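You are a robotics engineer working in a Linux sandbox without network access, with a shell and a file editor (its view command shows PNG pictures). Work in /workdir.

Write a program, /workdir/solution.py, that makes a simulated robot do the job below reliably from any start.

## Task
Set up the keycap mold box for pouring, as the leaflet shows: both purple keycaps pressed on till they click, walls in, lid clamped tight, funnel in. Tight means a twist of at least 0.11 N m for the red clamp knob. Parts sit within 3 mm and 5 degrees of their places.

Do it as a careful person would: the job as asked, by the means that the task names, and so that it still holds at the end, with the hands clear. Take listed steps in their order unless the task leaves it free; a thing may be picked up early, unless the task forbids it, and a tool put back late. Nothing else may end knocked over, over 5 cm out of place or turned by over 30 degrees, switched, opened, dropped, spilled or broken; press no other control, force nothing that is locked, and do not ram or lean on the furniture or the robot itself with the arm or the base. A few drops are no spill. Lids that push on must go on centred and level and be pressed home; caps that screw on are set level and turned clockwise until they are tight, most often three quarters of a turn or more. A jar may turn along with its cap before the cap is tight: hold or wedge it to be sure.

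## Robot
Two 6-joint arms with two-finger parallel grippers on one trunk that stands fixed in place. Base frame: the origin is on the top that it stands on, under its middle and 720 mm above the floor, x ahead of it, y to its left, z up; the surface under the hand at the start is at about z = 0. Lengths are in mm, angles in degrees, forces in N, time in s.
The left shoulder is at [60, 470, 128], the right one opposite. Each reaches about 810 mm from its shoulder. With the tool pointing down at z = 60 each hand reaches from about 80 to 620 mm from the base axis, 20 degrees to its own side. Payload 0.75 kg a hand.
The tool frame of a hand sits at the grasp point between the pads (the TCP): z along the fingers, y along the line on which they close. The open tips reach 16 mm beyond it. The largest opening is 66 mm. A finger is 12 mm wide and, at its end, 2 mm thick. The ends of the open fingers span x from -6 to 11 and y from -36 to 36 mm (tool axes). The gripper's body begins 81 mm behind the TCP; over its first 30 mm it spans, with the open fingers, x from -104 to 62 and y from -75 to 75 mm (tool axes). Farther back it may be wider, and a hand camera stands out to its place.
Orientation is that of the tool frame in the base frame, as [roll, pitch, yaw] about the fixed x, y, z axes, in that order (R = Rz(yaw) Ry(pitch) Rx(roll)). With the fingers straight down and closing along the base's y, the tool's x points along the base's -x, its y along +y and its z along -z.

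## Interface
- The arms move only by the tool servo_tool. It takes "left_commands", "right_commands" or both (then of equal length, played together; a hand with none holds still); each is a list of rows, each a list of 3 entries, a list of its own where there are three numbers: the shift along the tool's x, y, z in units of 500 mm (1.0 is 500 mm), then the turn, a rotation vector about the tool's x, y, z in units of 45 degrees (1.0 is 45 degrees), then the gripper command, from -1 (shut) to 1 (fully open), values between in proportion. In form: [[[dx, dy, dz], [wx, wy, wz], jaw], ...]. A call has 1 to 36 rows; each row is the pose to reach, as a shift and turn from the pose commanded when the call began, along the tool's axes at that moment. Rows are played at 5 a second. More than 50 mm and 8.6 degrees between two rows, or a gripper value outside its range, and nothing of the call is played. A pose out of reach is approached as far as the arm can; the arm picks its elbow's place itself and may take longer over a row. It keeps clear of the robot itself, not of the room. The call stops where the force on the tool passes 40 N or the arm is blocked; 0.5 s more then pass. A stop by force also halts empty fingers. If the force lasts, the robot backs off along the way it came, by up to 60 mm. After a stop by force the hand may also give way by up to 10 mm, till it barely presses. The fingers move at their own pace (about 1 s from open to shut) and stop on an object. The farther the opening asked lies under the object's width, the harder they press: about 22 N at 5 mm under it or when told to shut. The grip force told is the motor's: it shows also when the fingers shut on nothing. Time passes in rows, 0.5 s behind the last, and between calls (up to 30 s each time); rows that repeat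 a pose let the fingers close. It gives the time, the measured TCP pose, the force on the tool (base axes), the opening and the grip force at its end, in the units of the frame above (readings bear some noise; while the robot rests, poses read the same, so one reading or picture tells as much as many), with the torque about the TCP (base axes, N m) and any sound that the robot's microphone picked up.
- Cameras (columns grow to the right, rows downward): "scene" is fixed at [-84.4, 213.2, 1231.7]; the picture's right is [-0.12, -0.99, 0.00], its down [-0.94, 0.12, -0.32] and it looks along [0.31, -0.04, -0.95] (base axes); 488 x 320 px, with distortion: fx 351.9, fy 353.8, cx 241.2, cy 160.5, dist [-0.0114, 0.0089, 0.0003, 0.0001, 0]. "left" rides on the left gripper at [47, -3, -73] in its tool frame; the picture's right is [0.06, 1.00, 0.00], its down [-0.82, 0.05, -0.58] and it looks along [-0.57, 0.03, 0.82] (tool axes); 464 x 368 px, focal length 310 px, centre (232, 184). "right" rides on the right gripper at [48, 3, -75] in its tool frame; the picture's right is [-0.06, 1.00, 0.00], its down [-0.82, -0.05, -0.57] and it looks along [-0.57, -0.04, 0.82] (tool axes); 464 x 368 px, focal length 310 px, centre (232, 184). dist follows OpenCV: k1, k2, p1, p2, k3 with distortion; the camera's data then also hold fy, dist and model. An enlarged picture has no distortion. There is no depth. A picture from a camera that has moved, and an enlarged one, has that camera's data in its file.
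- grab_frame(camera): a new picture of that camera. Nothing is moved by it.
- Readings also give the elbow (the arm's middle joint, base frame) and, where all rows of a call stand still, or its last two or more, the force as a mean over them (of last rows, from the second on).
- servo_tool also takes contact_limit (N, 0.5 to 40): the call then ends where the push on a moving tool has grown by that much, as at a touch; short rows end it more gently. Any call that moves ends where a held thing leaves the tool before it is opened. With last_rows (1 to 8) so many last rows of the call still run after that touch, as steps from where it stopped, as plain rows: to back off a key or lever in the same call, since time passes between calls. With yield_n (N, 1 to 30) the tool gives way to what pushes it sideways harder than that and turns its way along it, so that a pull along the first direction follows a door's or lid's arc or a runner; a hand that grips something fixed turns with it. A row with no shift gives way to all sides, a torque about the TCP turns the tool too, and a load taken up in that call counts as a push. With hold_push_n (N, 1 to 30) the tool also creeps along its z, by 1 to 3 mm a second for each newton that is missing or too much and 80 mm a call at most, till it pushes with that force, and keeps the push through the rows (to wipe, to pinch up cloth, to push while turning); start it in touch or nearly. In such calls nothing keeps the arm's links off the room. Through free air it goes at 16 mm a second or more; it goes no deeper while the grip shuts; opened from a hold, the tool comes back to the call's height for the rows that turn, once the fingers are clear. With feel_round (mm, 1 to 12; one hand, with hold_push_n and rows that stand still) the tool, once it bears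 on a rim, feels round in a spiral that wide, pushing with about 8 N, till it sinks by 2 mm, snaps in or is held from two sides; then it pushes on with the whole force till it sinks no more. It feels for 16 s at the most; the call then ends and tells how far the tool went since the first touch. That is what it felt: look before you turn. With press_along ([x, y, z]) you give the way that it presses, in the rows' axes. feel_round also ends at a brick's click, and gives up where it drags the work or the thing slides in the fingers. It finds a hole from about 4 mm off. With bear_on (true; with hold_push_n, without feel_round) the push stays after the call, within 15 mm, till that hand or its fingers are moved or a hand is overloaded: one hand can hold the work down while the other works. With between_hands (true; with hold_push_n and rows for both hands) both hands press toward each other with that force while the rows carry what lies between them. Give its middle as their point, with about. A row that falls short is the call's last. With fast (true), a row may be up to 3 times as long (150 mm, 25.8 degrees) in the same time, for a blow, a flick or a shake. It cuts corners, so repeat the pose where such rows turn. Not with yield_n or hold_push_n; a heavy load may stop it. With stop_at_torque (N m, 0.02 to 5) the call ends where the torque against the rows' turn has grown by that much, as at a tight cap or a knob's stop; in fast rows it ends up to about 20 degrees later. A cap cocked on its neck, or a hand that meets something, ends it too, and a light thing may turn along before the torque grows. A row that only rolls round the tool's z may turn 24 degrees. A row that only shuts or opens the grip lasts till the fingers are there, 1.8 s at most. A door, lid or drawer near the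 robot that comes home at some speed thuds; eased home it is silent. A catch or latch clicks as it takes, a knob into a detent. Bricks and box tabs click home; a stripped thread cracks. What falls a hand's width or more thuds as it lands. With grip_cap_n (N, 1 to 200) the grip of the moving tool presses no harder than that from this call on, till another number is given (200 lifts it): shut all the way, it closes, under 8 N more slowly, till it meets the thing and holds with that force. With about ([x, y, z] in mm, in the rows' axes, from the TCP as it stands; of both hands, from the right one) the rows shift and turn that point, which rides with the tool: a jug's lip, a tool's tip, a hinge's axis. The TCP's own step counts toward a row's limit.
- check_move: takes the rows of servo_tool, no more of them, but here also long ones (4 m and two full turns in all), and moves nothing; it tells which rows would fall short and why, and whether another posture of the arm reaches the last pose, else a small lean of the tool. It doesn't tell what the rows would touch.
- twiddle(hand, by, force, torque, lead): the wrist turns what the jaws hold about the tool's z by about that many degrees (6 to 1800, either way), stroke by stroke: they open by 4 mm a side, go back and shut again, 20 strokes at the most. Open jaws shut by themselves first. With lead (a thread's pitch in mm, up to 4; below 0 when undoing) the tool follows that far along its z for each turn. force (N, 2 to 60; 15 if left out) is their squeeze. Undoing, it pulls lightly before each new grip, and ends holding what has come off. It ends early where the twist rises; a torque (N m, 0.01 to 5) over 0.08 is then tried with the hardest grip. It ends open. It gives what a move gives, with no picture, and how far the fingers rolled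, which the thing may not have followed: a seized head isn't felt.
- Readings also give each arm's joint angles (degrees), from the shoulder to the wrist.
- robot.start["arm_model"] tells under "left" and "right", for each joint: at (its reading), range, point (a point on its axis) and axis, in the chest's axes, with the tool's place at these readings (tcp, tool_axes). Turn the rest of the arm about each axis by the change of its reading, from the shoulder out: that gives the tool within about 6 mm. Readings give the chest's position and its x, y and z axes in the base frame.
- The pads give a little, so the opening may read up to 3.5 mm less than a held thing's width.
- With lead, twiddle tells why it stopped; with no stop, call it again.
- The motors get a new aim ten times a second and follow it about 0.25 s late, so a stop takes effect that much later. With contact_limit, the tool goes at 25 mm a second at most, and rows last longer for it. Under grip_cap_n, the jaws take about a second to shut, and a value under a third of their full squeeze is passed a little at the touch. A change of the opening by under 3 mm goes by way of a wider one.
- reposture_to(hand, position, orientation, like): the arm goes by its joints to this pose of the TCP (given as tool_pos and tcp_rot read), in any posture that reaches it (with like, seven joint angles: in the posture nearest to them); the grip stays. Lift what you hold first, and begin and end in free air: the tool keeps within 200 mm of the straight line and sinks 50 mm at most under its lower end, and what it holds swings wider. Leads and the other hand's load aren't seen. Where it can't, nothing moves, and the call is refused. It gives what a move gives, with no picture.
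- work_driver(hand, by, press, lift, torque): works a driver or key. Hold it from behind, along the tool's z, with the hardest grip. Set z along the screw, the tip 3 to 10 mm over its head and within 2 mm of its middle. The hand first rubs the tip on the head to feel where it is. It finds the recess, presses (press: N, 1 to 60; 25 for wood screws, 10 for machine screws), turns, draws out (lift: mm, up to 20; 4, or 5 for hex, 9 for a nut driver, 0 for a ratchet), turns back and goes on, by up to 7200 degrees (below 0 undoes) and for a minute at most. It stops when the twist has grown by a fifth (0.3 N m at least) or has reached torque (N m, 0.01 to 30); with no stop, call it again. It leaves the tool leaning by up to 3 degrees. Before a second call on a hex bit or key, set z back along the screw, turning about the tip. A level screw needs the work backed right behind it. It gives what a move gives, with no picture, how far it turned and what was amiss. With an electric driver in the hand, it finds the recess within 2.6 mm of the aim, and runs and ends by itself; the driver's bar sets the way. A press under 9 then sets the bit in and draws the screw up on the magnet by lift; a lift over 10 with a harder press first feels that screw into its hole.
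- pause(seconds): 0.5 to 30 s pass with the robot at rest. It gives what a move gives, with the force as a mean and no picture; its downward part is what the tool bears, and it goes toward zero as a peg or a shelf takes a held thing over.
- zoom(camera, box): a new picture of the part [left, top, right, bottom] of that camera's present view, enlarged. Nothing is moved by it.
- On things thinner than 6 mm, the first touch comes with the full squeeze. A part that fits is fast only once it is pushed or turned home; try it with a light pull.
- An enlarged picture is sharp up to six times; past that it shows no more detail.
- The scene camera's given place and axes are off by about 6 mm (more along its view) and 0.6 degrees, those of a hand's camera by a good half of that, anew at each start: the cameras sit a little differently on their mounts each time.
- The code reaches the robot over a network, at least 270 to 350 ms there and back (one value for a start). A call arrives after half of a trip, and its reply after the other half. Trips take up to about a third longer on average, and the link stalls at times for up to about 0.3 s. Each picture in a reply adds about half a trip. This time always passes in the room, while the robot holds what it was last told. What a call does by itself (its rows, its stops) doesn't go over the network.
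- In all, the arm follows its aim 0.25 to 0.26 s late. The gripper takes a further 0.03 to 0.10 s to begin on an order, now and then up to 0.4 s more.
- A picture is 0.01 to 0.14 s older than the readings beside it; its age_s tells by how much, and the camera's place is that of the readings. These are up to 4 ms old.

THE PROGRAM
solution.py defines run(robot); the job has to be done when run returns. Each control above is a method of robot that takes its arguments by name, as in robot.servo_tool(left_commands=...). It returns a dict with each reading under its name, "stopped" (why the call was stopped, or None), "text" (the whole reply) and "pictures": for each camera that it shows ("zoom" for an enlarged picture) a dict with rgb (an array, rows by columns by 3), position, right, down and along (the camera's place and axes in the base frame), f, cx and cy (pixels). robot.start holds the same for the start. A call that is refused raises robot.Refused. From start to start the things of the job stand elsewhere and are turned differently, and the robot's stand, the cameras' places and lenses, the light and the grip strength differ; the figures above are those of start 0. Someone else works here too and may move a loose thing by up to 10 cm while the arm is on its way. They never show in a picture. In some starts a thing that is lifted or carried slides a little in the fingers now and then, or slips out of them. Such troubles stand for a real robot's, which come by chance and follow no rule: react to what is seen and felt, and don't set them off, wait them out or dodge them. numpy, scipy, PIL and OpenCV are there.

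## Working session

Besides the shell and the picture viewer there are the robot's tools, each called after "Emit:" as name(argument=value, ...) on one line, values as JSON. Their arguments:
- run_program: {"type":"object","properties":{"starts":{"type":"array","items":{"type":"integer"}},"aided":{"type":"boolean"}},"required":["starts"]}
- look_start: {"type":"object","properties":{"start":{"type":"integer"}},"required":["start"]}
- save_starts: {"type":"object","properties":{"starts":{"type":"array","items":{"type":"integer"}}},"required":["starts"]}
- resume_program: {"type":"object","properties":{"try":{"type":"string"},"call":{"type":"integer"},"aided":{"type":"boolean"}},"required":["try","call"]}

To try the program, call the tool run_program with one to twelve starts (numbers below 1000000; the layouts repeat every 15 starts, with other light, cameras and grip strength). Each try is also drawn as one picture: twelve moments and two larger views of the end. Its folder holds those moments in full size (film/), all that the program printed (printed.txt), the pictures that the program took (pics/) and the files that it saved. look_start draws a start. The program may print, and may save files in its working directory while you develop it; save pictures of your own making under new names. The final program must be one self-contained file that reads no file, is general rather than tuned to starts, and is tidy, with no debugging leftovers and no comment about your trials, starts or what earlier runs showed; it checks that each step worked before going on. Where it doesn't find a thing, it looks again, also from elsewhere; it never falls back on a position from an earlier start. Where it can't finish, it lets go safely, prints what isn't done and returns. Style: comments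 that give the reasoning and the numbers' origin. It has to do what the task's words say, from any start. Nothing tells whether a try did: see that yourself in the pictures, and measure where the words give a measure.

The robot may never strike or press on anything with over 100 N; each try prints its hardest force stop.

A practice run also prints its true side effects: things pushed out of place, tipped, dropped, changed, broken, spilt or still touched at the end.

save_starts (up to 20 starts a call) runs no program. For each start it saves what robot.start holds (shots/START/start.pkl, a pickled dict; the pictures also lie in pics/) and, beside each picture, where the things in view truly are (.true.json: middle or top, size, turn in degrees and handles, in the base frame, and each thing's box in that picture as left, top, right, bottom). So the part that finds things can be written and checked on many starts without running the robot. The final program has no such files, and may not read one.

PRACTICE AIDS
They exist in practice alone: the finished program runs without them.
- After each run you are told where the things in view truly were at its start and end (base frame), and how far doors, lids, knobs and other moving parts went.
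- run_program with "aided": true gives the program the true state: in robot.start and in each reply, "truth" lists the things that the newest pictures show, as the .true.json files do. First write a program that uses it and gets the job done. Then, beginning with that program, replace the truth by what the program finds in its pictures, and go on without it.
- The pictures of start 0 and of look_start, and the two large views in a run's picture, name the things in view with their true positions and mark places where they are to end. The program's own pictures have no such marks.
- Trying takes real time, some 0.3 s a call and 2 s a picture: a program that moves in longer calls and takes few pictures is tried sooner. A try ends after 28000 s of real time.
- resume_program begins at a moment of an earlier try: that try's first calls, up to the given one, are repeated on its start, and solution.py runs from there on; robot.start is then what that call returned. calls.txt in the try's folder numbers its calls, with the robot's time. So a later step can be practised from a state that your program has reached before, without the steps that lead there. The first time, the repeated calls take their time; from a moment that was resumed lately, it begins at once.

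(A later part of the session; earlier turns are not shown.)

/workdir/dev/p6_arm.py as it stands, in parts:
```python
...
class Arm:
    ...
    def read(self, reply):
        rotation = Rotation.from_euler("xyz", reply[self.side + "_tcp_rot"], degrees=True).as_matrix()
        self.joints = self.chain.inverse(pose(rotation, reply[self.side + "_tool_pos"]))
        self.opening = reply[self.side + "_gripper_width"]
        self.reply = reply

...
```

Emit:
run_program(starts=[5010,5011,5012,5013,5014,4010,5016,5017,5018,5019,5020,5021])

```text
start 5010: the program ran to its end; ended at 417 s after 210 calls; force stops 0; side effects: none; picture: runs/038_start5010/film.png
truly, at the start (base frame, mm): mold box base middle [189.0, 39.0, 40.0], turned 103.0 degrees; long mold wall middle [328.0, 364.0, 24.0], turned -90.0 degrees; short mold wall middle [328.0, 272.0, 24.0], turned -90.0 degrees; long mold wall middle [273.0, 364.0, 24.0], turned -90.0 degrees; short mold wall middle [273.0, 272.0, 24.0], turned -90.0 degrees; white mold lid middle [309.0, -69.0, 18.0], turned -90.0 degrees; yellow pouring funnel middle [233.0, -150.0, 28.0], turned -22.0 degrees; purple master keycap middle [399.0, 240.0, 8.0], turned -17.0 degrees; red clamp knob middle [357.0, 109.0, 14.0], turned -110.0 degrees; purple master keycap middle [348.0, 203.0, 15.0], turned -97.0 degrees; red clamp knob middle [150.0, 225.0, 11.0], turned 136.0 degrees; folded purple t-shirt middle [321.0, -331.0, 31.0], turned -89.0 degrees; folded purple t-shirt middle [314.0, -326.0, 10.0], turned -91.0 degrees; teal t-shirt middle [556.0, -339.0, 28.0]; leaflet middle [534.0, 548.0, 133.0], turned -85.0 degrees; mold box kit board middle [268.0, 134.0, 11.0], turned -90.0 degrees
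truly, at the end (base frame, mm): mold box base middle [189.0, 38.0, 40.0], turned 103.0 degrees; long mold wall middle [328.0, 364.0, 24.0], turned -90.0 degrees; short mold wall middle [328.0, 272.0, 24.0], turned -90.0 degrees; long mold wall middle [165.0, 32.0, 38.0], turned 103.0 degrees; short mold wall middle [178.0, 80.0, 38.0], turned -167.0 degrees; white mold lid middle [309.0, -69.0, 18.0], turned -90.0 degrees; yellow pouring funnel middle [233.0, -150.0, 28.0], turned -22.0 degrees; purple master keycap middle [399.0, 240.0, 8.0], turned -17.0 degrees; red clamp knob middle [357.0, 109.0, 14.0], turned -110.0 degrees; purple master keycap middle [348.0, 203.0, 15.0], turned -97.0 degrees; red clamp knob middle [150.0, 224.0, 11.0], turned 137.0 degrees; orange t-shirt middle [308.0, 619.0, 28.0]; leaflet middle [534.0, 548.0, 133.0], turned -85.0 degrees; folded purple t-shirt middle [321.0, -331.0, 31.0], turned -89.0 degrees; folded purple t-shirt middle [314.0, -326.0, 10.0], turned -91.0 degrees
long wall ok; short wall ok;

start 5011: the program ran to its end; ended at 638 s after 298 calls; force stops 0; side effects: none; picture: runs/038_start5011/film.png
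truly, at the start (base frame, mm): mold box base middle [243.0, 150.0, 40.0], turned 82.0 degrees; long mold wall middle [332.0, 374.0, 24.0], turned -90.0 degrees; short mold wall middle [332.0, 282.0, 24.0], turned -90.0 degrees; long mold wall middle [277.0, 374.0, 24.0], turned -90.0 degrees; short mold wall middle [277.0, 282.0, 24.0], turned -90.0 degrees; white mold lid middle [312.0, -58.0, 18.0], turned -90.0 degrees; yellow pouring funnel middle [359.0, 99.0, 28.0], turned -73.0 degrees; purple master keycap middle [360.0, 344.0, 15.0], turned 130.0 degrees; red clamp knob middle [176.0, 26.0, 14.0], turned -153.0 degrees; purple master keycap middle [433.0, 190.0, 8.0], turned -163.0 degrees; red clamp knob middle [340.0, 217.0, 14.0], turned -128.0 degrees; folded purple t-shirt middle [321.0, -331.0, 31.0], turned -89.0 degrees; folded purple t-shirt middle [314.0, -326.0, 10.0], turned -91.0 degrees; teal t-shirt middle [556.0, -339.0, 28.0]; leaflet middle [523.0, 465.0, 133.0], turned -89.0 degrees; mold box kit board middle [272.0, 144.0, 11.0], turned -90.0 degrees
truly, at the end (base frame, mm): mold box base middle [244.0, 150.0, 40.0], turned 82.0 degrees; long mold wall middle [333.0, 374.0, 24.0], turned -90.0 degrees; short mold wall middle [250.0, 193.0, 38.0], turned -8.0 degrees; long mold wall middle [278.0, 374.0, 24.0], turned -90.0 degrees; short mold wall middle [192.0, 146.0, 21.0], turned 127.0 degrees; white mold lid middle [312.0, -59.0, 18.0], turned -90.0 degrees; yellow pouring funnel middle [359.0, 99.0, 28.0], turned -73.0 degrees; purple master keycap middle [360.0, 344.0, 15.0], turned 130.0 degrees; red clamp knob middle [176.0, 26.0, 14.0], turned -153.0 degrees; purple master keycap middle [246.0, 165.0, 33.0], turned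 82.0 degrees; red clamp knob middle [340.0, 217.0, 14.0], turned -128.0 degrees; orange t-shirt middle [308.0, 619.0, 28.0]; folded purple t-shirt middle [321.0, -331.0, 31.0], turned -89.0 degrees; leaflet middle [523.0, 465.0, 133.0], turned -89.0 degrees; folded purple t-shirt middle [314.0, -326.0, 10.0], turned -91.0 degrees
Trying again, as something is in the left hand's way.
keycap ok; Trying again, as the short wall isn't where it was.
short wall ok;

start 5012: the program ran to its end; ended at 630 s after 258 calls; force stops 0; side effects: none; picture: runs/038_start5012/film.png
truly, at the start (base frame, mm): mold box base middle [275.0, 140.0, 40.0], turned -90.0 degrees; long mold wall middle [335.0, 370.0, 24.0], turned -90.0 degrees; short mold wall middle [335.0, 278.0, 24.0], turned -90.0 degrees; long mold wall middle [280.0, 370.0, 24.0], turned -90.0 degrees; short mold wall middle [280.0, 278.0, 24.0], turned -90.0 degrees; white mold lid middle [315.0, -63.0, 18.0], turned -90.0 degrees; yellow pouring funnel middle [116.0, 79.0, 14.0], turned -75.0 degrees; purple master keycap middle [120.0, 260.0, 8.0], turned -90.0 degrees; red clamp knob middle [233.0, 256.0, 14.0], turned -43.0 degrees; purple master keycap middle [467.0, 204.0, 8.0], turned -54.0 degrees; red clamp knob middle [400.0, 177.0, 7.0], turned -163.0 degrees; folded purple t-shirt middle [321.0, -331.0, 31.0], turned -89.0 degrees; folded purple t-shirt middle [314.0, -326.0, 10.0], turned -91.0 degrees; teal t-shirt middle [556.0, -339.0, 28.0]; leaflet middle [525.0, 540.0, 133.0], turned -90.0 degrees; orange t-shirt middle [308.0, 619.0, 28.0]
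truly, at the end (base frame, mm): mold box base middle [282.0, 143.0, 40.0], turned -87.0 degrees; long mold wall middle [335.0, 370.0, 24.0], turned -90.0 degrees; short mold wall middle [335.0, 278.0, 24.0], turned -90.0 degrees; long mold wall middle [291.0, 75.0, 38.0], turned 80.0 degrees; short mold wall middle [280.0, 278.0, 24.0], turned -90.0 degrees; white mold lid middle [315.0, -62.0, 18.0], turned -90.0 degrees; yellow pouring funnel middle [116.0, 79.0, 14.0], turned -75.0 degrees; purple master keycap middle [120.0, 260.0, 8.0], turned -90.0 degrees; red clamp knob middle [233.0, 256.0, 14.0], turned -43.0 degrees; purple master keycap middle [467.0, 204.0, 8.0], turned -54.0 degrees; red clamp knob middle [400.0, 177.0, 7.0], turned -163.0 degrees; orange t-shirt middle [308.0, 619.0, 28.0]; leaflet middle [525.0, 540.0, 133.0], turned -90.0 degrees; folded purple t-shirt middle [321.0, -331.0, 31.0], turned -89.0 degrees; folded purple t-shirt middle [314.0, -326.0, 10.0], turned -91.0 degrees
Trying again, as the fingers didn't close on the long wall as they should.
Trying again, as the long wall doesn't lie as it seemed.
Trying again, as the fingers didn't close on the long wall as they should.
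Trying again, as the fingers didn't close on the long wall as they should.
Trying again, as the fingers didn't close on the long wall as they should.
Trying again, as the fingers didn't close on the long wall as they should.
Trying again, as the fingers didn't close on the long wall as they should.
Trying again, as the long wall doesn't lie as it seemed.
Trying again, as the fingers didn't close on the long wall as they should.
long wall FAILED the fingers didn't close on the long wall as they should;

start 5013: the program ran to its end; ended at 666 s after 352 calls; force stops 0; side effects: none; picture: runs/038_start5013/film.png
truly, at the start (base frame, mm): mold box base middle [201.0, -51.0, 38.0], turned 0.0 degrees; long mold wall middle [360.0, 233.0, 24.0], turned -90.0 degrees; short mold wall middle [360.0, 141.0, 24.0], turned -90.0 degrees; long mold wall middle [305.0, 233.0, 24.0], turned -90.0 degrees; short mold wall middle [305.0, 141.0, 24.0], turned -90.0 degrees; white mold lid middle [338.0, -200.0, 18.0], turned -90.0 degrees; yellow pouring funnel middle [148.0, -154.0, 14.0], turned -151.0 degrees; purple master keycap middle [267.0, 339.0, 8.0], turned -65.0 degrees; red clamp knob middle [397.0, -256.0, 14.0], turned 112.0 degrees; purple master keycap middle [159.0, 247.0, 8.0], turned -22.0 degrees; red clamp knob middle [96.0, 25.0, 7.0], turned -104.0 degrees; mold box kit board middle [299.0, 3.0, 11.0], turned -90.0 degrees; folded purple t-shirt middle [320.0, -431.0, 31.0], turned -89.0 degrees; folded purple t-shirt middle [314.0, -426.0, 10.0], turned -91.0 degrees; leaflet middle [528.0, 409.0, 133.0], turned -91.0 degrees; teal t-shirt middle [556.0, -439.0, 28.0]
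truly, at the end (base frame, mm): mold box base middle [201.0, -51.0, 38.0], turned 0.0 degrees; long mold wall middle [361.0, 233.0, 24.0], turned -90.0 degrees; short mold wall middle [360.0, 141.0, 24.0], turned -90.0 degrees; long mold wall middle [201.0, -27.0, 36.0], turned -179.0 degrees; short mold wall middle [245.0, -51.0, 38.0], turned -90.0 degrees; white mold lid middle [338.0, -200.0, 18.0], turned -90.0 degrees; yellow pouring funnel middle [148.0, -154.0, 14.0], turned -151.0 degrees; purple master keycap middle [267.0, 339.0, 8.0], turned -65.0 degrees; red clamp knob middle [397.0, -256.0, 14.0], turned 112.0 degrees; purple master keycap middle [159.0, 247.0, 8.0], turned -22.0 degrees; red clamp knob middle [96.0, 25.0, 7.0], turned -104.0 degrees; orange t-shirt middle [308.0, 518.0, 28.0]; folded purple t-shirt middle [320.0, -431.0, 31.0], turned -89.0 degrees; folded purple t-shirt middle [314.0, -426.0, 10.0], turned -91.0 degrees
long wall ok; Trying again, as the right arm was stopped on its way (stopped in row 4 (right hand): the held thing left the tool; the commanded pose is now the measured one).
short wall ok;

start 5014: the program ran to its end; ended at 900 s after 430 calls; force stops 0; side effects: none; picture: runs/038_start5014/film.png
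truly, at the start (base frame, mm): mold box base middle [307.0, 119.0, 40.0], turned 6.0 degrees; long mold wall middle [335.0, 370.0, 24.0], turned -90.0 degrees; short mold wall middle [335.0, 278.0, 24.0], turned -90.0 degrees; long mold wall middle [280.0, 370.0, 24.0], turned -90.0 degrees; short mold wall middle [280.0, 278.0, 24.0], turned -90.0 degrees; white mold lid middle [315.0, -63.0, 18.0], turned -90.0 degrees; yellow pouring funnel middle [151.0, 148.0, 21.0], turned -165.0 degrees; purple master keycap middle [91.0, 279.0, 8.0], turned -53.0 degrees; red clamp knob middle [167.0, -133.0, 14.0], turned 115.0 degrees; purple master keycap middle [363.0, 225.0, 15.0], turned 83.0 degrees; red clamp knob middle [460.0, 179.0, 7.0], turned -177.0 degrees; folded purple t-shirt middle [321.0, -331.0, 31.0], turned -89.0 degrees; folded purple t-shirt middle [314.0, -326.0, 10.0], turned -91.0 degrees; teal t-shirt middle [556.0, -339.0, 28.0]; leaflet middle [549.0, 447.0, 133.0], turned -88.0 degrees; orange t-shirt middle [308.0, 619.0, 28.0]
truly, at the end (base frame, mm): mold box base middle [307.0, 119.0, 40.0], turned 6.0 degrees; long mold wall middle [297.0, 122.0, 30.0], turned 91.0 degrees; short mold wall middle [351.0, 123.0, 38.0], turned 96.0 degrees; long mold wall middle [280.0, 370.0, 24.0], turned -90.0 degrees; short mold wall middle [280.0, 278.0, 24.0], turned -90.0 degrees; white mold lid middle [315.0, -63.0, 18.0], turned -90.0 degrees; yellow pouring funnel middle [151.0, 148.0, 21.0], turned -165.0 degrees; purple master keycap middle [91.0, 279.0, 8.0], turned -53.0 degrees; red clamp knob middle [167.0, -133.0, 14.0], turned 115.0 degrees; purple master keycap middle [322.0, 120.0, 33.0], turned -174.0 degrees; red clamp knob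 middle [460.0, 179.0, 7.0], turned -177.0 degrees; orange t-shirt middle [308.0, 619.0, 28.0]; folded purple t-shirt middle [321.0, -331.0, 31.0], turned -89.0 degrees; folded purple t-shirt middle [314.0, -326.0, 10.0], turned -91.0 degrees
keycap ok; Trying again, as the short wall doesn't lie as it seemed.
short wall ok; Trying again, as no grasp takes the long wall to its place.
Trying again, as no grasp takes the long wall to its place.
Trying again, as the long wall isn't where it was.
Trying again, as no grasp takes the long wall to its place.
Trying again, as no grasp takes the long wall to its place.
Trying again, as no grasp takes the long wall to its place.
Trying again, as no grasp takes the long wall to its place.
Trying again, as no grasp takes the long wall to its place.
Trying again, as no grasp takes the long wall to its place.
long wall FAILED no grasp takes the long wall to its place;

start 4010: the program ran to its end; ended at 766 s after 402 calls; force stops 0; side effects: none; picture: runs/038_start4010/film.png
truly, at the start (base frame, mm): mold box base middle [142.0, 171.0, 37.0], turned -98.0 degrees; long mold wall middle [335.0, 370.0, 24.0], turned -90.0 degrees; short mold wall middle [335.0, 278.0, 24.0], turned -90.0 degrees; long mold wall middle [280.0, 370.0, 24.0], turned -90.0 degrees; short mold wall middle [280.0, 278.0, 24.0], turned -90.0 degrees; white mold lid middle [315.0, -62.0, 18.0], turned -90.0 degrees; yellow pouring funnel middle [263.0, 152.0, 28.0], turned -152.0 degrees; purple master keycap middle [178.0, 450.0, 11.0], turned 83.0 degrees; red clamp knob middle [248.0, 262.0, 14.0], turned -68.0 degrees; purple master keycap middle [183.0, 504.0, 8.0], turned 135.0 degrees; red clamp knob middle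 [396.0, 162.0, 9.0], turned 47.0 degrees; folded purple t-shirt middle [321.0, -331.0, 31.0], turned -89.0 degrees; folded purple t-shirt middle [314.0, -326.0, 10.0], turned -91.0 degrees; teal t-shirt middle [556.0, -339.0, 28.0]; leaflet middle [540.0, 496.0, 133.0], turned -87.0 degrees; orange t-shirt middle [308.0, 619.0, 28.0]
truly, at the end (base frame, mm): mold box base middle [142.0, 171.0, 37.0], turned -98.0 degrees; long mold wall middle [335.0, 370.0, 24.0], turned -90.0 degrees; short mold wall middle [335.0, 278.0, 24.0], turned -90.0 degrees; long mold wall middle [118.0, 175.0, 32.0], turned 82.0 degrees; short mold wall middle [148.0, 214.0, 35.0], turned -8.0 degrees; white mold lid middle [315.0, -63.0, 18.0], turned -90.0 degrees; yellow pouring funnel middle [263.0, 152.0, 28.0], turned -152.0 degrees; purple master keycap middle [178.0, 450.0, 11.0], turned 84.0 degrees; red clamp knob middle [248.0, 262.0, 14.0], turned -68.0 degrees; purple master keycap middle [183.0, 504.0, 8.0], turned 135.0 degrees; red clamp knob middle [396.0, 162.0, 9.0], turned 47.0 degrees; orange t-shirt middle [308.0, 619.0, 28.0]; folded purple t-shirt middle [321.0, -331.0, 31.0], turned -89.0 degrees; leaflet middle [540.0, 496.0, 133.0], turned -87.0 degrees; folded purple t-shirt middle [314.0, -326.0, 10.0], turned -91.0 degrees
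Trying again, as the long wall doesn't lie as it seemed.
Trying again, as the long wall doesn't lie as it seemed.
Trying again, as the long wall doesn't lie as it seemed.
long wall ok; short wall ok;

start 5016: the program ran to its end; ended at 1213 s after 715 calls; force stops 0; side effects: none; picture: runs/038_start5016/film.png
truly, at the start (base frame, mm): mold box base middle [107.0, 215.0, 38.0], turned 80.0 degrees; long mold wall middle [288.0, 437.0, 24.0], turned -90.0 degrees; short mold wall middle [289.0, 345.0, 24.0], turned -90.0 degrees; long mold wall middle [233.0, 437.0, 24.0], turned -90.0 degrees; short mold wall middle [234.0, 345.0, 24.0], turned -90.0 degrees; white mold lid middle [269.0, 4.0, 18.0], turned -90.0 degrees; yellow pouring funnel middle [139.0, -122.0, 21.0], turned 113.0 degrees; purple master keycap middle [403.0, 145.0, 8.0], turned 174.0 degrees; red clamp knob middle [309.0, 168.0, 14.0], turned 52.0 degrees; purple master keycap middle [320.0, 467.0, 15.0], turned 103.0 degrees; red clamp knob middle [79.0, 40.0, 7.0], turned 134.0 degrees; teal t-shirt middle [506.0, -289.0, 28.0]; leaflet middle [475.0, 590.0, 133.0], turned -90.0 degrees; folded purple t-shirt middle [271.0, -281.0, 31.0], turned -89.0 degrees; folded purple t-shirt middle [264.0, -276.0, 10.0], turned -91.0 degrees; orange t-shirt middle [258.0, 669.0, 28.0]
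truly, at the end (base frame, mm): mold box base middle [106.0, 215.0, 38.0], turned 80.0 degrees; long mold wall middle [288.0, 437.0, 24.0], turned -90.0 degrees; short mold wall middle [289.0, 345.0, 24.0], turned -90.0 degrees; long mold wall middle [98.0, 315.0, 15.0], turned -96.0 degrees; short mold wall middle [234.0, 344.0, 24.0], turned -90.0 degrees; white mold lid middle [269.0, 4.0, 18.0], turned -90.0 degrees; yellow pouring funnel middle [139.0, -122.0, 21.0], turned 113.0 degrees; purple master keycap middle [109.0, 229.0, 31.0], turned 170.0 degrees; red clamp knob middle [309.0, 168.0, 14.0], turned 52.0 degrees; purple master keycap middle [104.0, 200.0, 30.0], turned -100.0 degrees; red clamp knob middle [79.0, 40.0, 7.0], turned 134.0 degrees; orange t-shirt middle [258.0, 669.0, 28.0]; leaflet middle [475.0, 590.0, 133.0], turned -90.0 degrees; folded purple t-shirt middle [271.0, -281.0, 31.0], turned -89.0 degrees
keycap ok; keycap ok; Trying again, as the long wall doesn't get into its place.
Trying again, as the long wall doesn't get into its place.
long wall LATE;

start 5017: the program ran to its end; ended at 724 s after 378 calls; force stops 0; side effects: none; picture: runs/038_start5017/film.png
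truly, at the start (base frame, mm): mold box base middle [224.0, 78.0, 39.0], turned 14.0 degrees; long mold wall middle [329.0, 345.0, 24.0], turned -87.0 degrees; short mold wall middle [333.0, 253.0, 24.0], turned -87.0 degrees; long mold wall middle [274.0, 343.0, 24.0], turned -87.0 degrees; short mold wall middle [278.0, 251.0, 24.0], turned -87.0 degrees; white mold lid middle [328.0, -88.0, 18.0], turned -87.0 degrees; yellow pouring funnel middle [209.0, -113.0, 21.0], turned -179.0 degrees; purple master keycap middle [275.0, 412.0, 15.0], turned 20.0 degrees; red clamp knob middle [235.0, 216.0, 14.0], turned -177.0 degrees; purple master keycap middle [301.0, 457.0, 8.0], turned -30.0 degrees; red clamp knob middle [363.0, 54.0, 14.0], turned -26.0 degrees; mold box kit board middle [279.0, 113.0, 11.0], turned -87.0 degrees; leaflet middle [553.0, 437.0, 133.0], turned -84.0 degrees; folded purple t-shirt middle [320.0, -331.0, 31.0], turned -89.0 degrees; folded purple t-shirt middle [314.0, -326.0, 10.0], turned -91.0 degrees; orange t-shirt middle [308.0, 618.0, 28.0]
truly, at the end (base frame, mm): mold box base middle [224.0, 78.0, 39.0], turned 14.0 degrees; long mold wall middle [329.0, 345.0, 24.0], turned -87.0 degrees; short mold wall middle [333.0, 253.0, 24.0], turned -87.0 degrees; long mold wall middle [219.0, 101.0, 37.0], turned -166.0 degrees; short mold wall middle [267.0, 89.0, 38.0], turned -76.0 degrees; white mold lid middle [328.0, -88.0, 18.0], turned -87.0 degrees; yellow pouring funnel middle [209.0, -113.0, 21.0], turned -179.0 degrees; purple master keycap middle [275.0, 412.0, 15.0], turned 20.0 degrees; red clamp knob middle [236.0, 216.0, 14.0], turned -177.0 degrees; purple master keycap middle [301.0, 457.0, 8.0], turned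 -30.0 degrees; red clamp knob middle [363.0, 53.0, 14.0], turned -26.0 degrees; orange t-shirt middle [308.0, 618.0, 28.0]; folded purple t-shirt middle [320.0, -331.0, 31.0], turned -89.0 degrees; folded purple t-shirt middle [314.0, -326.0, 10.0], turned -91.0 degrees
Trying again, as the long wall doesn't lie as it seemed.
Trying again, as the long wall doesn't lie as it seemed.
long wall ok; short wall ok;

start 5018: the program ran to its end; ended at 914 s after 315 calls; force stops 0; side effects: none; picture: runs/038_start5018/film.png
truly, at the start (base frame, mm): mold box base middle [160.0, 141.0, 38.0], turned 170.0 degrees; long mold wall middle [335.0, 370.0, 24.0], turned -90.0 degrees; short mold wall middle [335.0, 278.0, 24.0], turned -90.0 degrees; long mold wall middle [280.0, 370.0, 24.0], turned -90.0 degrees; short mold wall middle [280.0, 278.0, 24.0], turned -90.0 degrees; white mold lid middle [315.0, -63.0, 18.0], turned -90.0 degrees; yellow pouring funnel middle [378.0, 145.0, 28.0], turned 22.0 degrees; purple master keycap middle [232.0, 264.0, 15.0], turned -76.0 degrees; red clamp knob middle [169.0, -24.0, 14.0], turned 85.0 degrees; purple master keycap middle [175.0, 423.0, 15.0], turned 80.0 degrees; red clamp knob middle [206.0, -183.0, 7.0], turned -28.0 degrees; mold box kit board middle [275.0, 140.0, 11.0], turned -90.0 degrees; folded purple t-shirt middle [320.0, -331.0, 31.0], turned -89.0 degrees; folded purple t-shirt middle [314.0, -326.0, 10.0], turned -91.0 degrees; leaflet middle [528.0, 533.0, 133.0], turned -91.0 degrees; orange t-shirt middle [308.0, 618.0, 28.0]
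truly, at the end (base frame, mm): mold box base middle [160.0, 141.0, 38.0], turned 170.0 degrees; long mold wall middle [165.0, 164.0, 36.0], turned -10.0 degrees; short mold wall middle [335.0, 278.0, 24.0], turned -90.0 degrees; long mold wall middle [148.0, 211.0, 7.0], turned 169.0 degrees; short mold wall middle [142.0, 75.0, 3.0], turned 178.0 degrees; white mold lid middle [315.0, -63.0, 18.0], turned -90.0 degrees; yellow pouring funnel middle [378.0, 145.0, 28.0], turned 22.0 degrees; purple master keycap middle [232.0, 264.0, 15.0], turned -76.0 degrees; red clamp knob middle [169.0, -24.0, 14.0], turned 85.0 degrees; purple master keycap middle [175.0, 423.0, 15.0], turned 80.0 degrees; red clamp knob middle [206.0, -183.0, 7.0], turned -28.0 degrees; orange t-shirt middle [308.0, 618.0, 28.0]; leaflet middle [528.0, 533.0, 133.0], turned -91.0 degrees; folded purple t-shirt middle [320.0, -331.0, 31.0], turned -89.0 degrees; folded purple t-shirt middle [314.0, -326.0, 10.0], turned -91.0 degrees
Trying again, as no grasp takes the long wall to its place.
Trying again, as no grasp takes the long wall to its place.
Trying again, as no grasp takes the long wall to its place.
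Trying again, as no grasp takes the long wall to its place.
long wall ok; Trying again, as no grasp takes the short wall to its place.
Trying again, as no grasp takes the short wall to its place.
Trying again, as no grasp takes the short wall to its place.
Trying again, as no grasp takes the short wall to its place.
Trying again, as no grasp takes the short wall to its place.
Trying again, as no grasp takes the short wall to its place.
Trying again, as no grasp takes the short wall to its place.
Trying again, as no grasp takes the short wall to its place.
Trying again, as no grasp takes the short wall to its place.
short wall FAILED no grasp takes the short wall to its place;

start 5019: the program ran to its end; ended at 727 s after 391 calls; force stops 0; side effects: none; picture: runs/038_start5019/film.png
truly, at the start (base frame, mm): mold box base middle [284.0, 123.0, 40.0], turned -91.0 degrees; long mold wall middle [349.0, 352.0, 24.0], turned -91.0 degrees; short mold wall middle [347.0, 260.0, 24.0], turned -91.0 degrees; long mold wall middle [294.0, 353.0, 24.0], turned -91.0 degrees; short mold wall middle [292.0, 261.0, 24.0], turned -91.0 degrees; white mold lid middle [320.0, -80.0, 18.0], turned -91.0 degrees; yellow pouring funnel middle [200.0, 57.0, 28.0], turned 6.0 degrees; purple master keycap middle [358.0, 58.0, 15.0], turned -162.0 degrees; red clamp knob middle [117.0, 24.0, 7.0], turned -51.0 degrees; purple master keycap middle [396.0, 413.0, 15.0], turned 155.0 degrees; red clamp knob middle [263.0, -65.0, 14.0], turned 24.0 degrees; mold box kit board middle [284.0, 123.0, 11.0], turned -91.0 degrees; folded purple t-shirt middle [321.0, -331.0, 31.0], turned -89.0 degrees; folded purple t-shirt middle [314.0, -326.0, 10.0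], turned -91.0 degrees; leaflet middle [537.0, 526.0, 133.0], turned -87.0 degrees; orange t-shirt middle [308.0, 619.0, 28.0]
truly, at the end (base frame, mm): mold box base middle [284.0, 123.0, 40.0], turned -91.0 degrees; long mold wall middle [349.0, 352.0, 24.0], turned -91.0 degrees; short mold wall middle [347.0, 260.0, 24.0], turned -91.0 degrees; long mold wall middle [260.0, 124.0, 38.0], turned -91.0 degrees; short mold wall middle [286.0, 167.0, 38.0], turned 179.0 degrees; white mold lid middle [320.0, -80.0, 18.0], turned -91.0 degrees; yellow pouring funnel middle [200.0, 57.0, 28.0], turned 6.0 degrees; purple master keycap middle [285.0, 138.0, 33.0], turned 89.0 degrees; red clamp knob middle [117.0, 24.0, 7.0], turned -51.0 degrees; purple master keycap middle [284.0, 108.0, 33.0], turned 179.0 degrees; red clamp knob middle [263.0, -65.0, 14.0], turned 24.0 degrees; orange t-shirt middle [308.0, 619.0, 28.0]; folded purple t-shirt middle [321.0, -331.0, 31.0], turned -89.0 degrees; leaflet middle [537.0, 526.0, 133.0], turned -87.0 degrees; folded purple t-shirt middle [314.0, -326.0, 10.0], turned -91.0 degrees
keycap ok; keycap ok; long wall ok; short wall ok;

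start 5020: the program ran to its end; ended at 587 s after 277 calls; force stops 0; side effects: none; picture: runs/038_start5020/film.png
truly, at the start (base frame, mm): mold box base middle [159.0, 1.0, 38.0], turned -5.0 degrees; long mold wall middle [335.0, 370.0, 24.0], turned -90.0 degrees; short mold wall middle [335.0, 278.0, 24.0], turned -90.0 degrees; long mold wall middle [280.0, 370.0, 24.0], turned -90.0 degrees; short mold wall middle [280.0, 278.0, 24.0], turned -90.0 degrees; white mold lid middle [315.0, -63.0, 18.0], turned -90.0 degrees; yellow pouring funnel middle [382.0, 160.0, 28.0], turned -169.0 degrees; purple master keycap middle [180.0, 174.0, 15.0], turned 155.0 degrees; red clamp knob middle [127.0, -127.0, 7.0], turned -75.0 degrees; purple master keycap middle [67.0, 277.0, 8.0], turned 180.0 degrees; red clamp knob middle [242.0, -179.0, 7.0], turned 166.0 degrees; mold box kit board middle [275.0, 140.0, 11.0], turned -90.0 degrees; leaflet middle [559.0, 438.0, 133.0], turned -84.0 degrees; folded purple t-shirt middle [320.0, -331.0, 31.0], turned -89.0 degrees; folded purple t-shirt middle [314.0, -326.0, 10.0], turned -91.0 degrees; orange t-shirt middle [308.0, 618.0, 28.0]
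truly, at the end (base frame, mm): mold box base middle [159.0, 2.0, 38.0], turned -5.0 degrees; long mold wall middle [335.0, 370.0, 24.0], turned -90.0 degrees; short mold wall middle [335.0, 278.0, 24.0], turned -90.0 degrees; long mold wall middle [156.0, -21.0, 36.0], turned 175.0 degrees; short mold wall middle [115.0, 6.0, 33.0], turned 86.0 degrees; white mold lid middle [315.0, -62.0, 18.0], turned -90.0 degrees; yellow pouring funnel middle [382.0, 160.0, 28.0], turned -169.0 degrees; purple master keycap middle [180.0, 174.0, 15.0], turned 155.0 degrees; red clamp knob middle [127.0, -127.0, 7.0], turned -75.0 degrees; purple master keycap middle [67.0, 277.0, 8.0], turned 180.0 degrees; red clamp knob middle [242.0, -179.0, 7.0], turned 166.0 degrees; orange t-shirt middle [308.0, 618.0, 28.0]; folded purple t-shirt middle [320.0, -331.0, 31.0], turned -89.0 degrees; folded purple t-shirt middle [314.0, -326.0, 10.0], turned -91.0 degrees
long wall ok; short wall ok;

start 5021: the program ran to its end; ended at 870 s after 466 calls; force stops 0; side effects: none; picture: runs/038_start5021/film.png
truly, at the start (base frame, mm): mold box base middle [139.0, 234.0, 37.0], turned -104.0 degrees; long mold wall middle [353.0, 236.0, 24.0], turned -91.0 degrees; short mold wall middle [351.0, 144.0, 24.0], turned -91.0 degrees; long mold wall middle [298.0, 237.0, 24.0], turned -91.0 degrees; short mold wall middle [296.0, 145.0, 24.0], turned -91.0 degrees; white mold lid middle [326.0, -196.0, 18.0], turned -91.0 degrees; yellow pouring funnel middle [154.0, -190.0, 21.0], turned -96.0 degrees; purple master keycap middle [341.0, 344.0, 8.0], turned 152.0 degrees; red clamp knob middle [222.0, 93.0, 14.0], turned 141.0 degrees; purple master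 keycap middle [219.0, -11.0, 15.0], turned 4.0 degrees; red clamp knob middle [358.0, 64.0, 14.0], turned 99.0 degrees; leaflet middle [525.0, 440.0, 133.0], turned -90.0 degrees; mold box kit board middle [289.0, 7.0, 11.0], turned -91.0 degrees; orange t-shirt middle [308.0, 518.0, 28.0]
truly, at the end (base frame, mm): mold box base middle [140.0, 232.0, 37.0], turned -103.0 degrees; long mold wall middle [116.0, 237.0, 34.0], turned -103.0 degrees; short mold wall middle [351.0, 144.0, 24.0], turned -91.0 degrees; long mold wall middle [212.0, 319.0, 8.0], turned -56.0 degrees; short mold wall middle [149.0, 274.0, 36.0], turned -13.0 degrees; white mold lid middle [326.0, -196.0, 18.0], turned -91.0 degrees; yellow pouring funnel middle [154.0, -190.0, 21.0], turned -96.0 degrees; purple master keycap middle [143.0, 247.0, 30.0], turned -12.0 degrees; red clamp knob middle [223.0, 93.0, 14.0], turned 141.0 degrees; purple master keycap middle [137.0, 217.0, 29.0], turned -12.0 degrees; red clamp knob middle [358.0, 64.0, 14.0], turned 99.0 degrees; orange t-shirt middle [308.0, 518.0, 28.0]; folded purple t-shirt middle [320.0, -431.0, 31.0], turned -89.0 degrees; folded purple t-shirt middle [314.0, -426.0, 10.0], turned -91.0 degrees; leaflet middle [525.0, 440.0, 133.0], turned -90.0 degrees
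keycap ok; keycap ok; Trying again, as no grasp takes the long wall to its place.
Trying again, as the long wall isn't where it was.
long wall ok; Trying again, as the short wall isn't where it was.
short wall ok;
```

```bash
cd /workdir; for s in 5011 5012 5014 5016 5018 5021; do echo == $s; awk '/DROPPED .* wall/{f=1} f' runs/038_start$s/notes.txt | grep -E "DROP|pick|rough|station|TROUBLE|grip|wall \[" | sed 's/np.float64//g; s/  */ /g; s/ \[[-0-9. ]*\]$//; s/ wall//; s/TROUBLE/!/; s/no grasp takes.*/no grasp/; s/the fingers didn.*/fingers/; s/score //' | cut -d' ' -f2- | cut -c1-70 | head -34 | tr '\n' ';'; echo; done; grep -c rough runs/038_*/notes.txt | tr '\n' ' '
```

```text
== 5011
DROPPED short;rough True;v055 short [(0.61)];v056 short [(0.56)];v058 short;! the short isn't where it was;v059 short [(0.74)];v061 short [(0.86)];pick short left 1.3 0.64 lean 0.14 tilt 0.14 height -0.85;grip 3.9 31.3;
== 5012
DROPPED long;v025 long [(0.7)];v026 long [(0.85)];rough True;v028 long [(0.73)];v029 long [(0.72)];pick long right 29.2 0.65 lean 24.04 tilt 0.06 height 13.18;grip 9.9 32.4;! fingers;v030 long [(0.42)];v031 long [(0.44)];v033 long [(0.68)];v034 long [(0.65)];pick long right 24.2 0.93 lean 24.05 tilt 0.29 height 13.46;! the long doesn't lie as it seemed;rough False;v035 long [(0.69)];v036 long [(0.76)];rough False;pick long left 29.2 0.93 lean 0.04 tilt 0.07 height 13.0;grip 9.7 33.0;! fingers;rough False;v038 long [(0.55)];v039 long [(0.84)];rough False;pick long left 35.9 0.89 lean 24.0 tilt 0.01 height 13.01;grip 9.8 33.6;! fingers;rough False;v041 long [(0.67)];v042 long [(0.78)];rough False;pick long right 41.6 0.85 lean 23.99 tilt 0.3 height 13.64;
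== 5014
DROPPED short;v042 short [(0.36)];v043 short [(0.36)];v045 short [(0.78)];v046 short [(0.64)];pick short left 2.8 0.86 lean 78.12 tilt 90.12 height -0.83;! the short doesn't lie as it seemed;v047 short [(0.62), (0.73)];v048 short [(0.66)];pick short left 37.9 0.84 lean 36.18 tilt 90.27 height -2.33;grip 32.8 25.9;station [220.91 -10.15 27.5 ] 90.0 False;v052 short [(0.62), (0.37), (0.39)];v053 short [(0.72)];pick short right 20.0 0.95 lean 53.89 tilt 90.11 height -0.39;grip 3.9 26.3;station [212.41 4.57 7. ] 0.0 False;v057 short [(0.56)];v058 short [(0.73)];pick short left 1.1 0.89 lean 0.01 tilt 0.01 height 0.23;grip 3.8 26.0;v069 long [(0.84), (0.6)];v070 long [(0.78), (0.73)];pick long left 0.5 0.87 lean 0.07 tilt 0.07 height -0.99;grip 3.9 26.4;DROPPED long;rough True;v078 long [(0.8)];v079 long [(0.5)];rough True;v080 long [(0.64)];v081 long [(0.65)];rough True;v082 long [(0.38), (0.3)];
== 5016
DROPPED long;rough True;v061 long [(0.5)];v062 long [(0.53)];rough True;pick long left 37.7 0.96 lean 0.62 tilt 83.99 height 0.14;grip 32.8 29.3;station [ 85.46 315.98 13.48] 83.99 True;rough True;v066 long [(0.6)];v067 long [(0.79)];rough True;pick long left 38.1 0.99 lean 0.94 tilt 83.65 height 0.25;grip 32.9 29.1;station [ 85.27 315.1 13.71] 83.65 True;rough True;v071 long [(0.58)];v072 long [(0.8)];rough True;pick long left 37.9 0.97 lean 0.38 tilt 83.4 height 0.1;grip 32.9 29.3;station [ 85.57 316.23 13.48] 83.4 True;rough True;v076 long [(0.65)];v077 long [(0.74)];rough True;pick long left 37.9 0.98 lean 0.55 tilt 83.5 height 0.04;grip 32.9 29.1;station [ 86.65 315.69 13.59] 83.5 True;rough True;v081 long [(0.63)];v082 long [(0.67)];rough True;pick long left 37.5 0.98 lean 0.32 tilt 83.26 height 0.09;
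== 5018
DROPPED long;rough True;v025 long [(0.71)];v026 long [(0.82)];rough True;v027 long [(0.66)];v028 long [(0.79)];rough True;v029 long [(0.72)];v030 long [(0.78)];rough True;! no grasp;rough True;v031 long [(0.65)];v032 long [(0.79)];rough True;v033 long [(0.68)];v034 long [(0.82)];rough True;v035 long [(0.68)];v036 long [(0.78)];rough True;! no grasp;rough True;v037 long [(0.67)];v038 long [(0.79)];rough True;v039 long [(0.69)];v040 long [(0.79)];rough True;v041 long [(0.69)];v042 long [(0.78)];rough True;! no grasp;
== 5021
DROPPED long;v063 long [(0.66), (0.78)];v064 long [(0.81)];v065 long [(0.78)];v066 long [(0.87)];rough True;! no grasp;rough True;v067 long [(0.72), (0.72)];v068 long [(0.84)];rough True;v069 long;! the long isn't where it was;v070 long [(0.63)];v071 long [(0.76)];pick long left 0.6 0.96 lean 0.03 tilt 0.03 height 0.42;grip 4.1 20.9;v082 short [(0.54), (0.79)];v083 short [(0.74), (0.84)];pick short left 1.6 0.92 lean 0.01 tilt 0.01 height 0.32;grip 4.3 21.1;DROPPED short;v091 short [(0.65)];v092 short [(0.78)];pick short left 19.9 0.88 lean 35.99 tilt 90.01 height 0.43;grip 39.9 21.0;station [288.99 -10.01 7. ] 0.0 False;v096 short;! the short isn't where it was;v097 short [(0.56)];v098 short [(0.72)];pick short left 1.6 0.92 lean 0.03 tilt 0.03 height 0.6;grip 3.7 20.4;
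runs/038_start4010/notes.txt:2 runs/038_start5010/notes.txt:0 runs/038_start5011/notes.txt:1 runs/038_start5012/notes.txt:17 runs/038_start5013/notes.txt:3 runs/038_start5014/notes.txt:36 runs/038_start5016/notes.txt:28 runs/038_start5017/notes.txt:1 runs/038_start5018/notes.txt:56 runs/038_start5019/notes.txt:0 runs/038_start5020/notes.txt:1 runs/038_start5021/notes.txt:5 
```

```bash
cd /workdir; grep -E "short wall \[" runs/038_start5018/notes.txt | tail -3 | cut -c1-40; python3 - <<'EOF'
import cv2, numpy as np, re
last = re.findall(r'v(\d+) short wall \[', open('runs/038_start5018/notes.txt').read())
ims=[]
for s,k in [(5011,55),(5011,56),(5011,58),(5012,25),(5012,26),(5012,37),(5014,78),(5014,81),(5016,61),(5018,25),(5018,int(last[-2])),(5021,63)]:
    im=cv2.resize(cv2.imread(f'runs/038_start{s}/v{k:03d}.jpg'),(372,295),interpolation=cv2.INTER_AREA); cv2.putText(im,str(s),(4,20),0,.6,(0,0,255),2); ims.append(im)
cv2.imwrite('pics/sheet.png',np.vstack([np.hstack(ims[i:i+4]) for i in range(0,12,4)]))
EOF
```

```text
311 v126 short wall [np.float64(0.59)]
313 v127 short wall [np.float64(0.62)]
314 v128 short wall [np.float64(0.68)]
```

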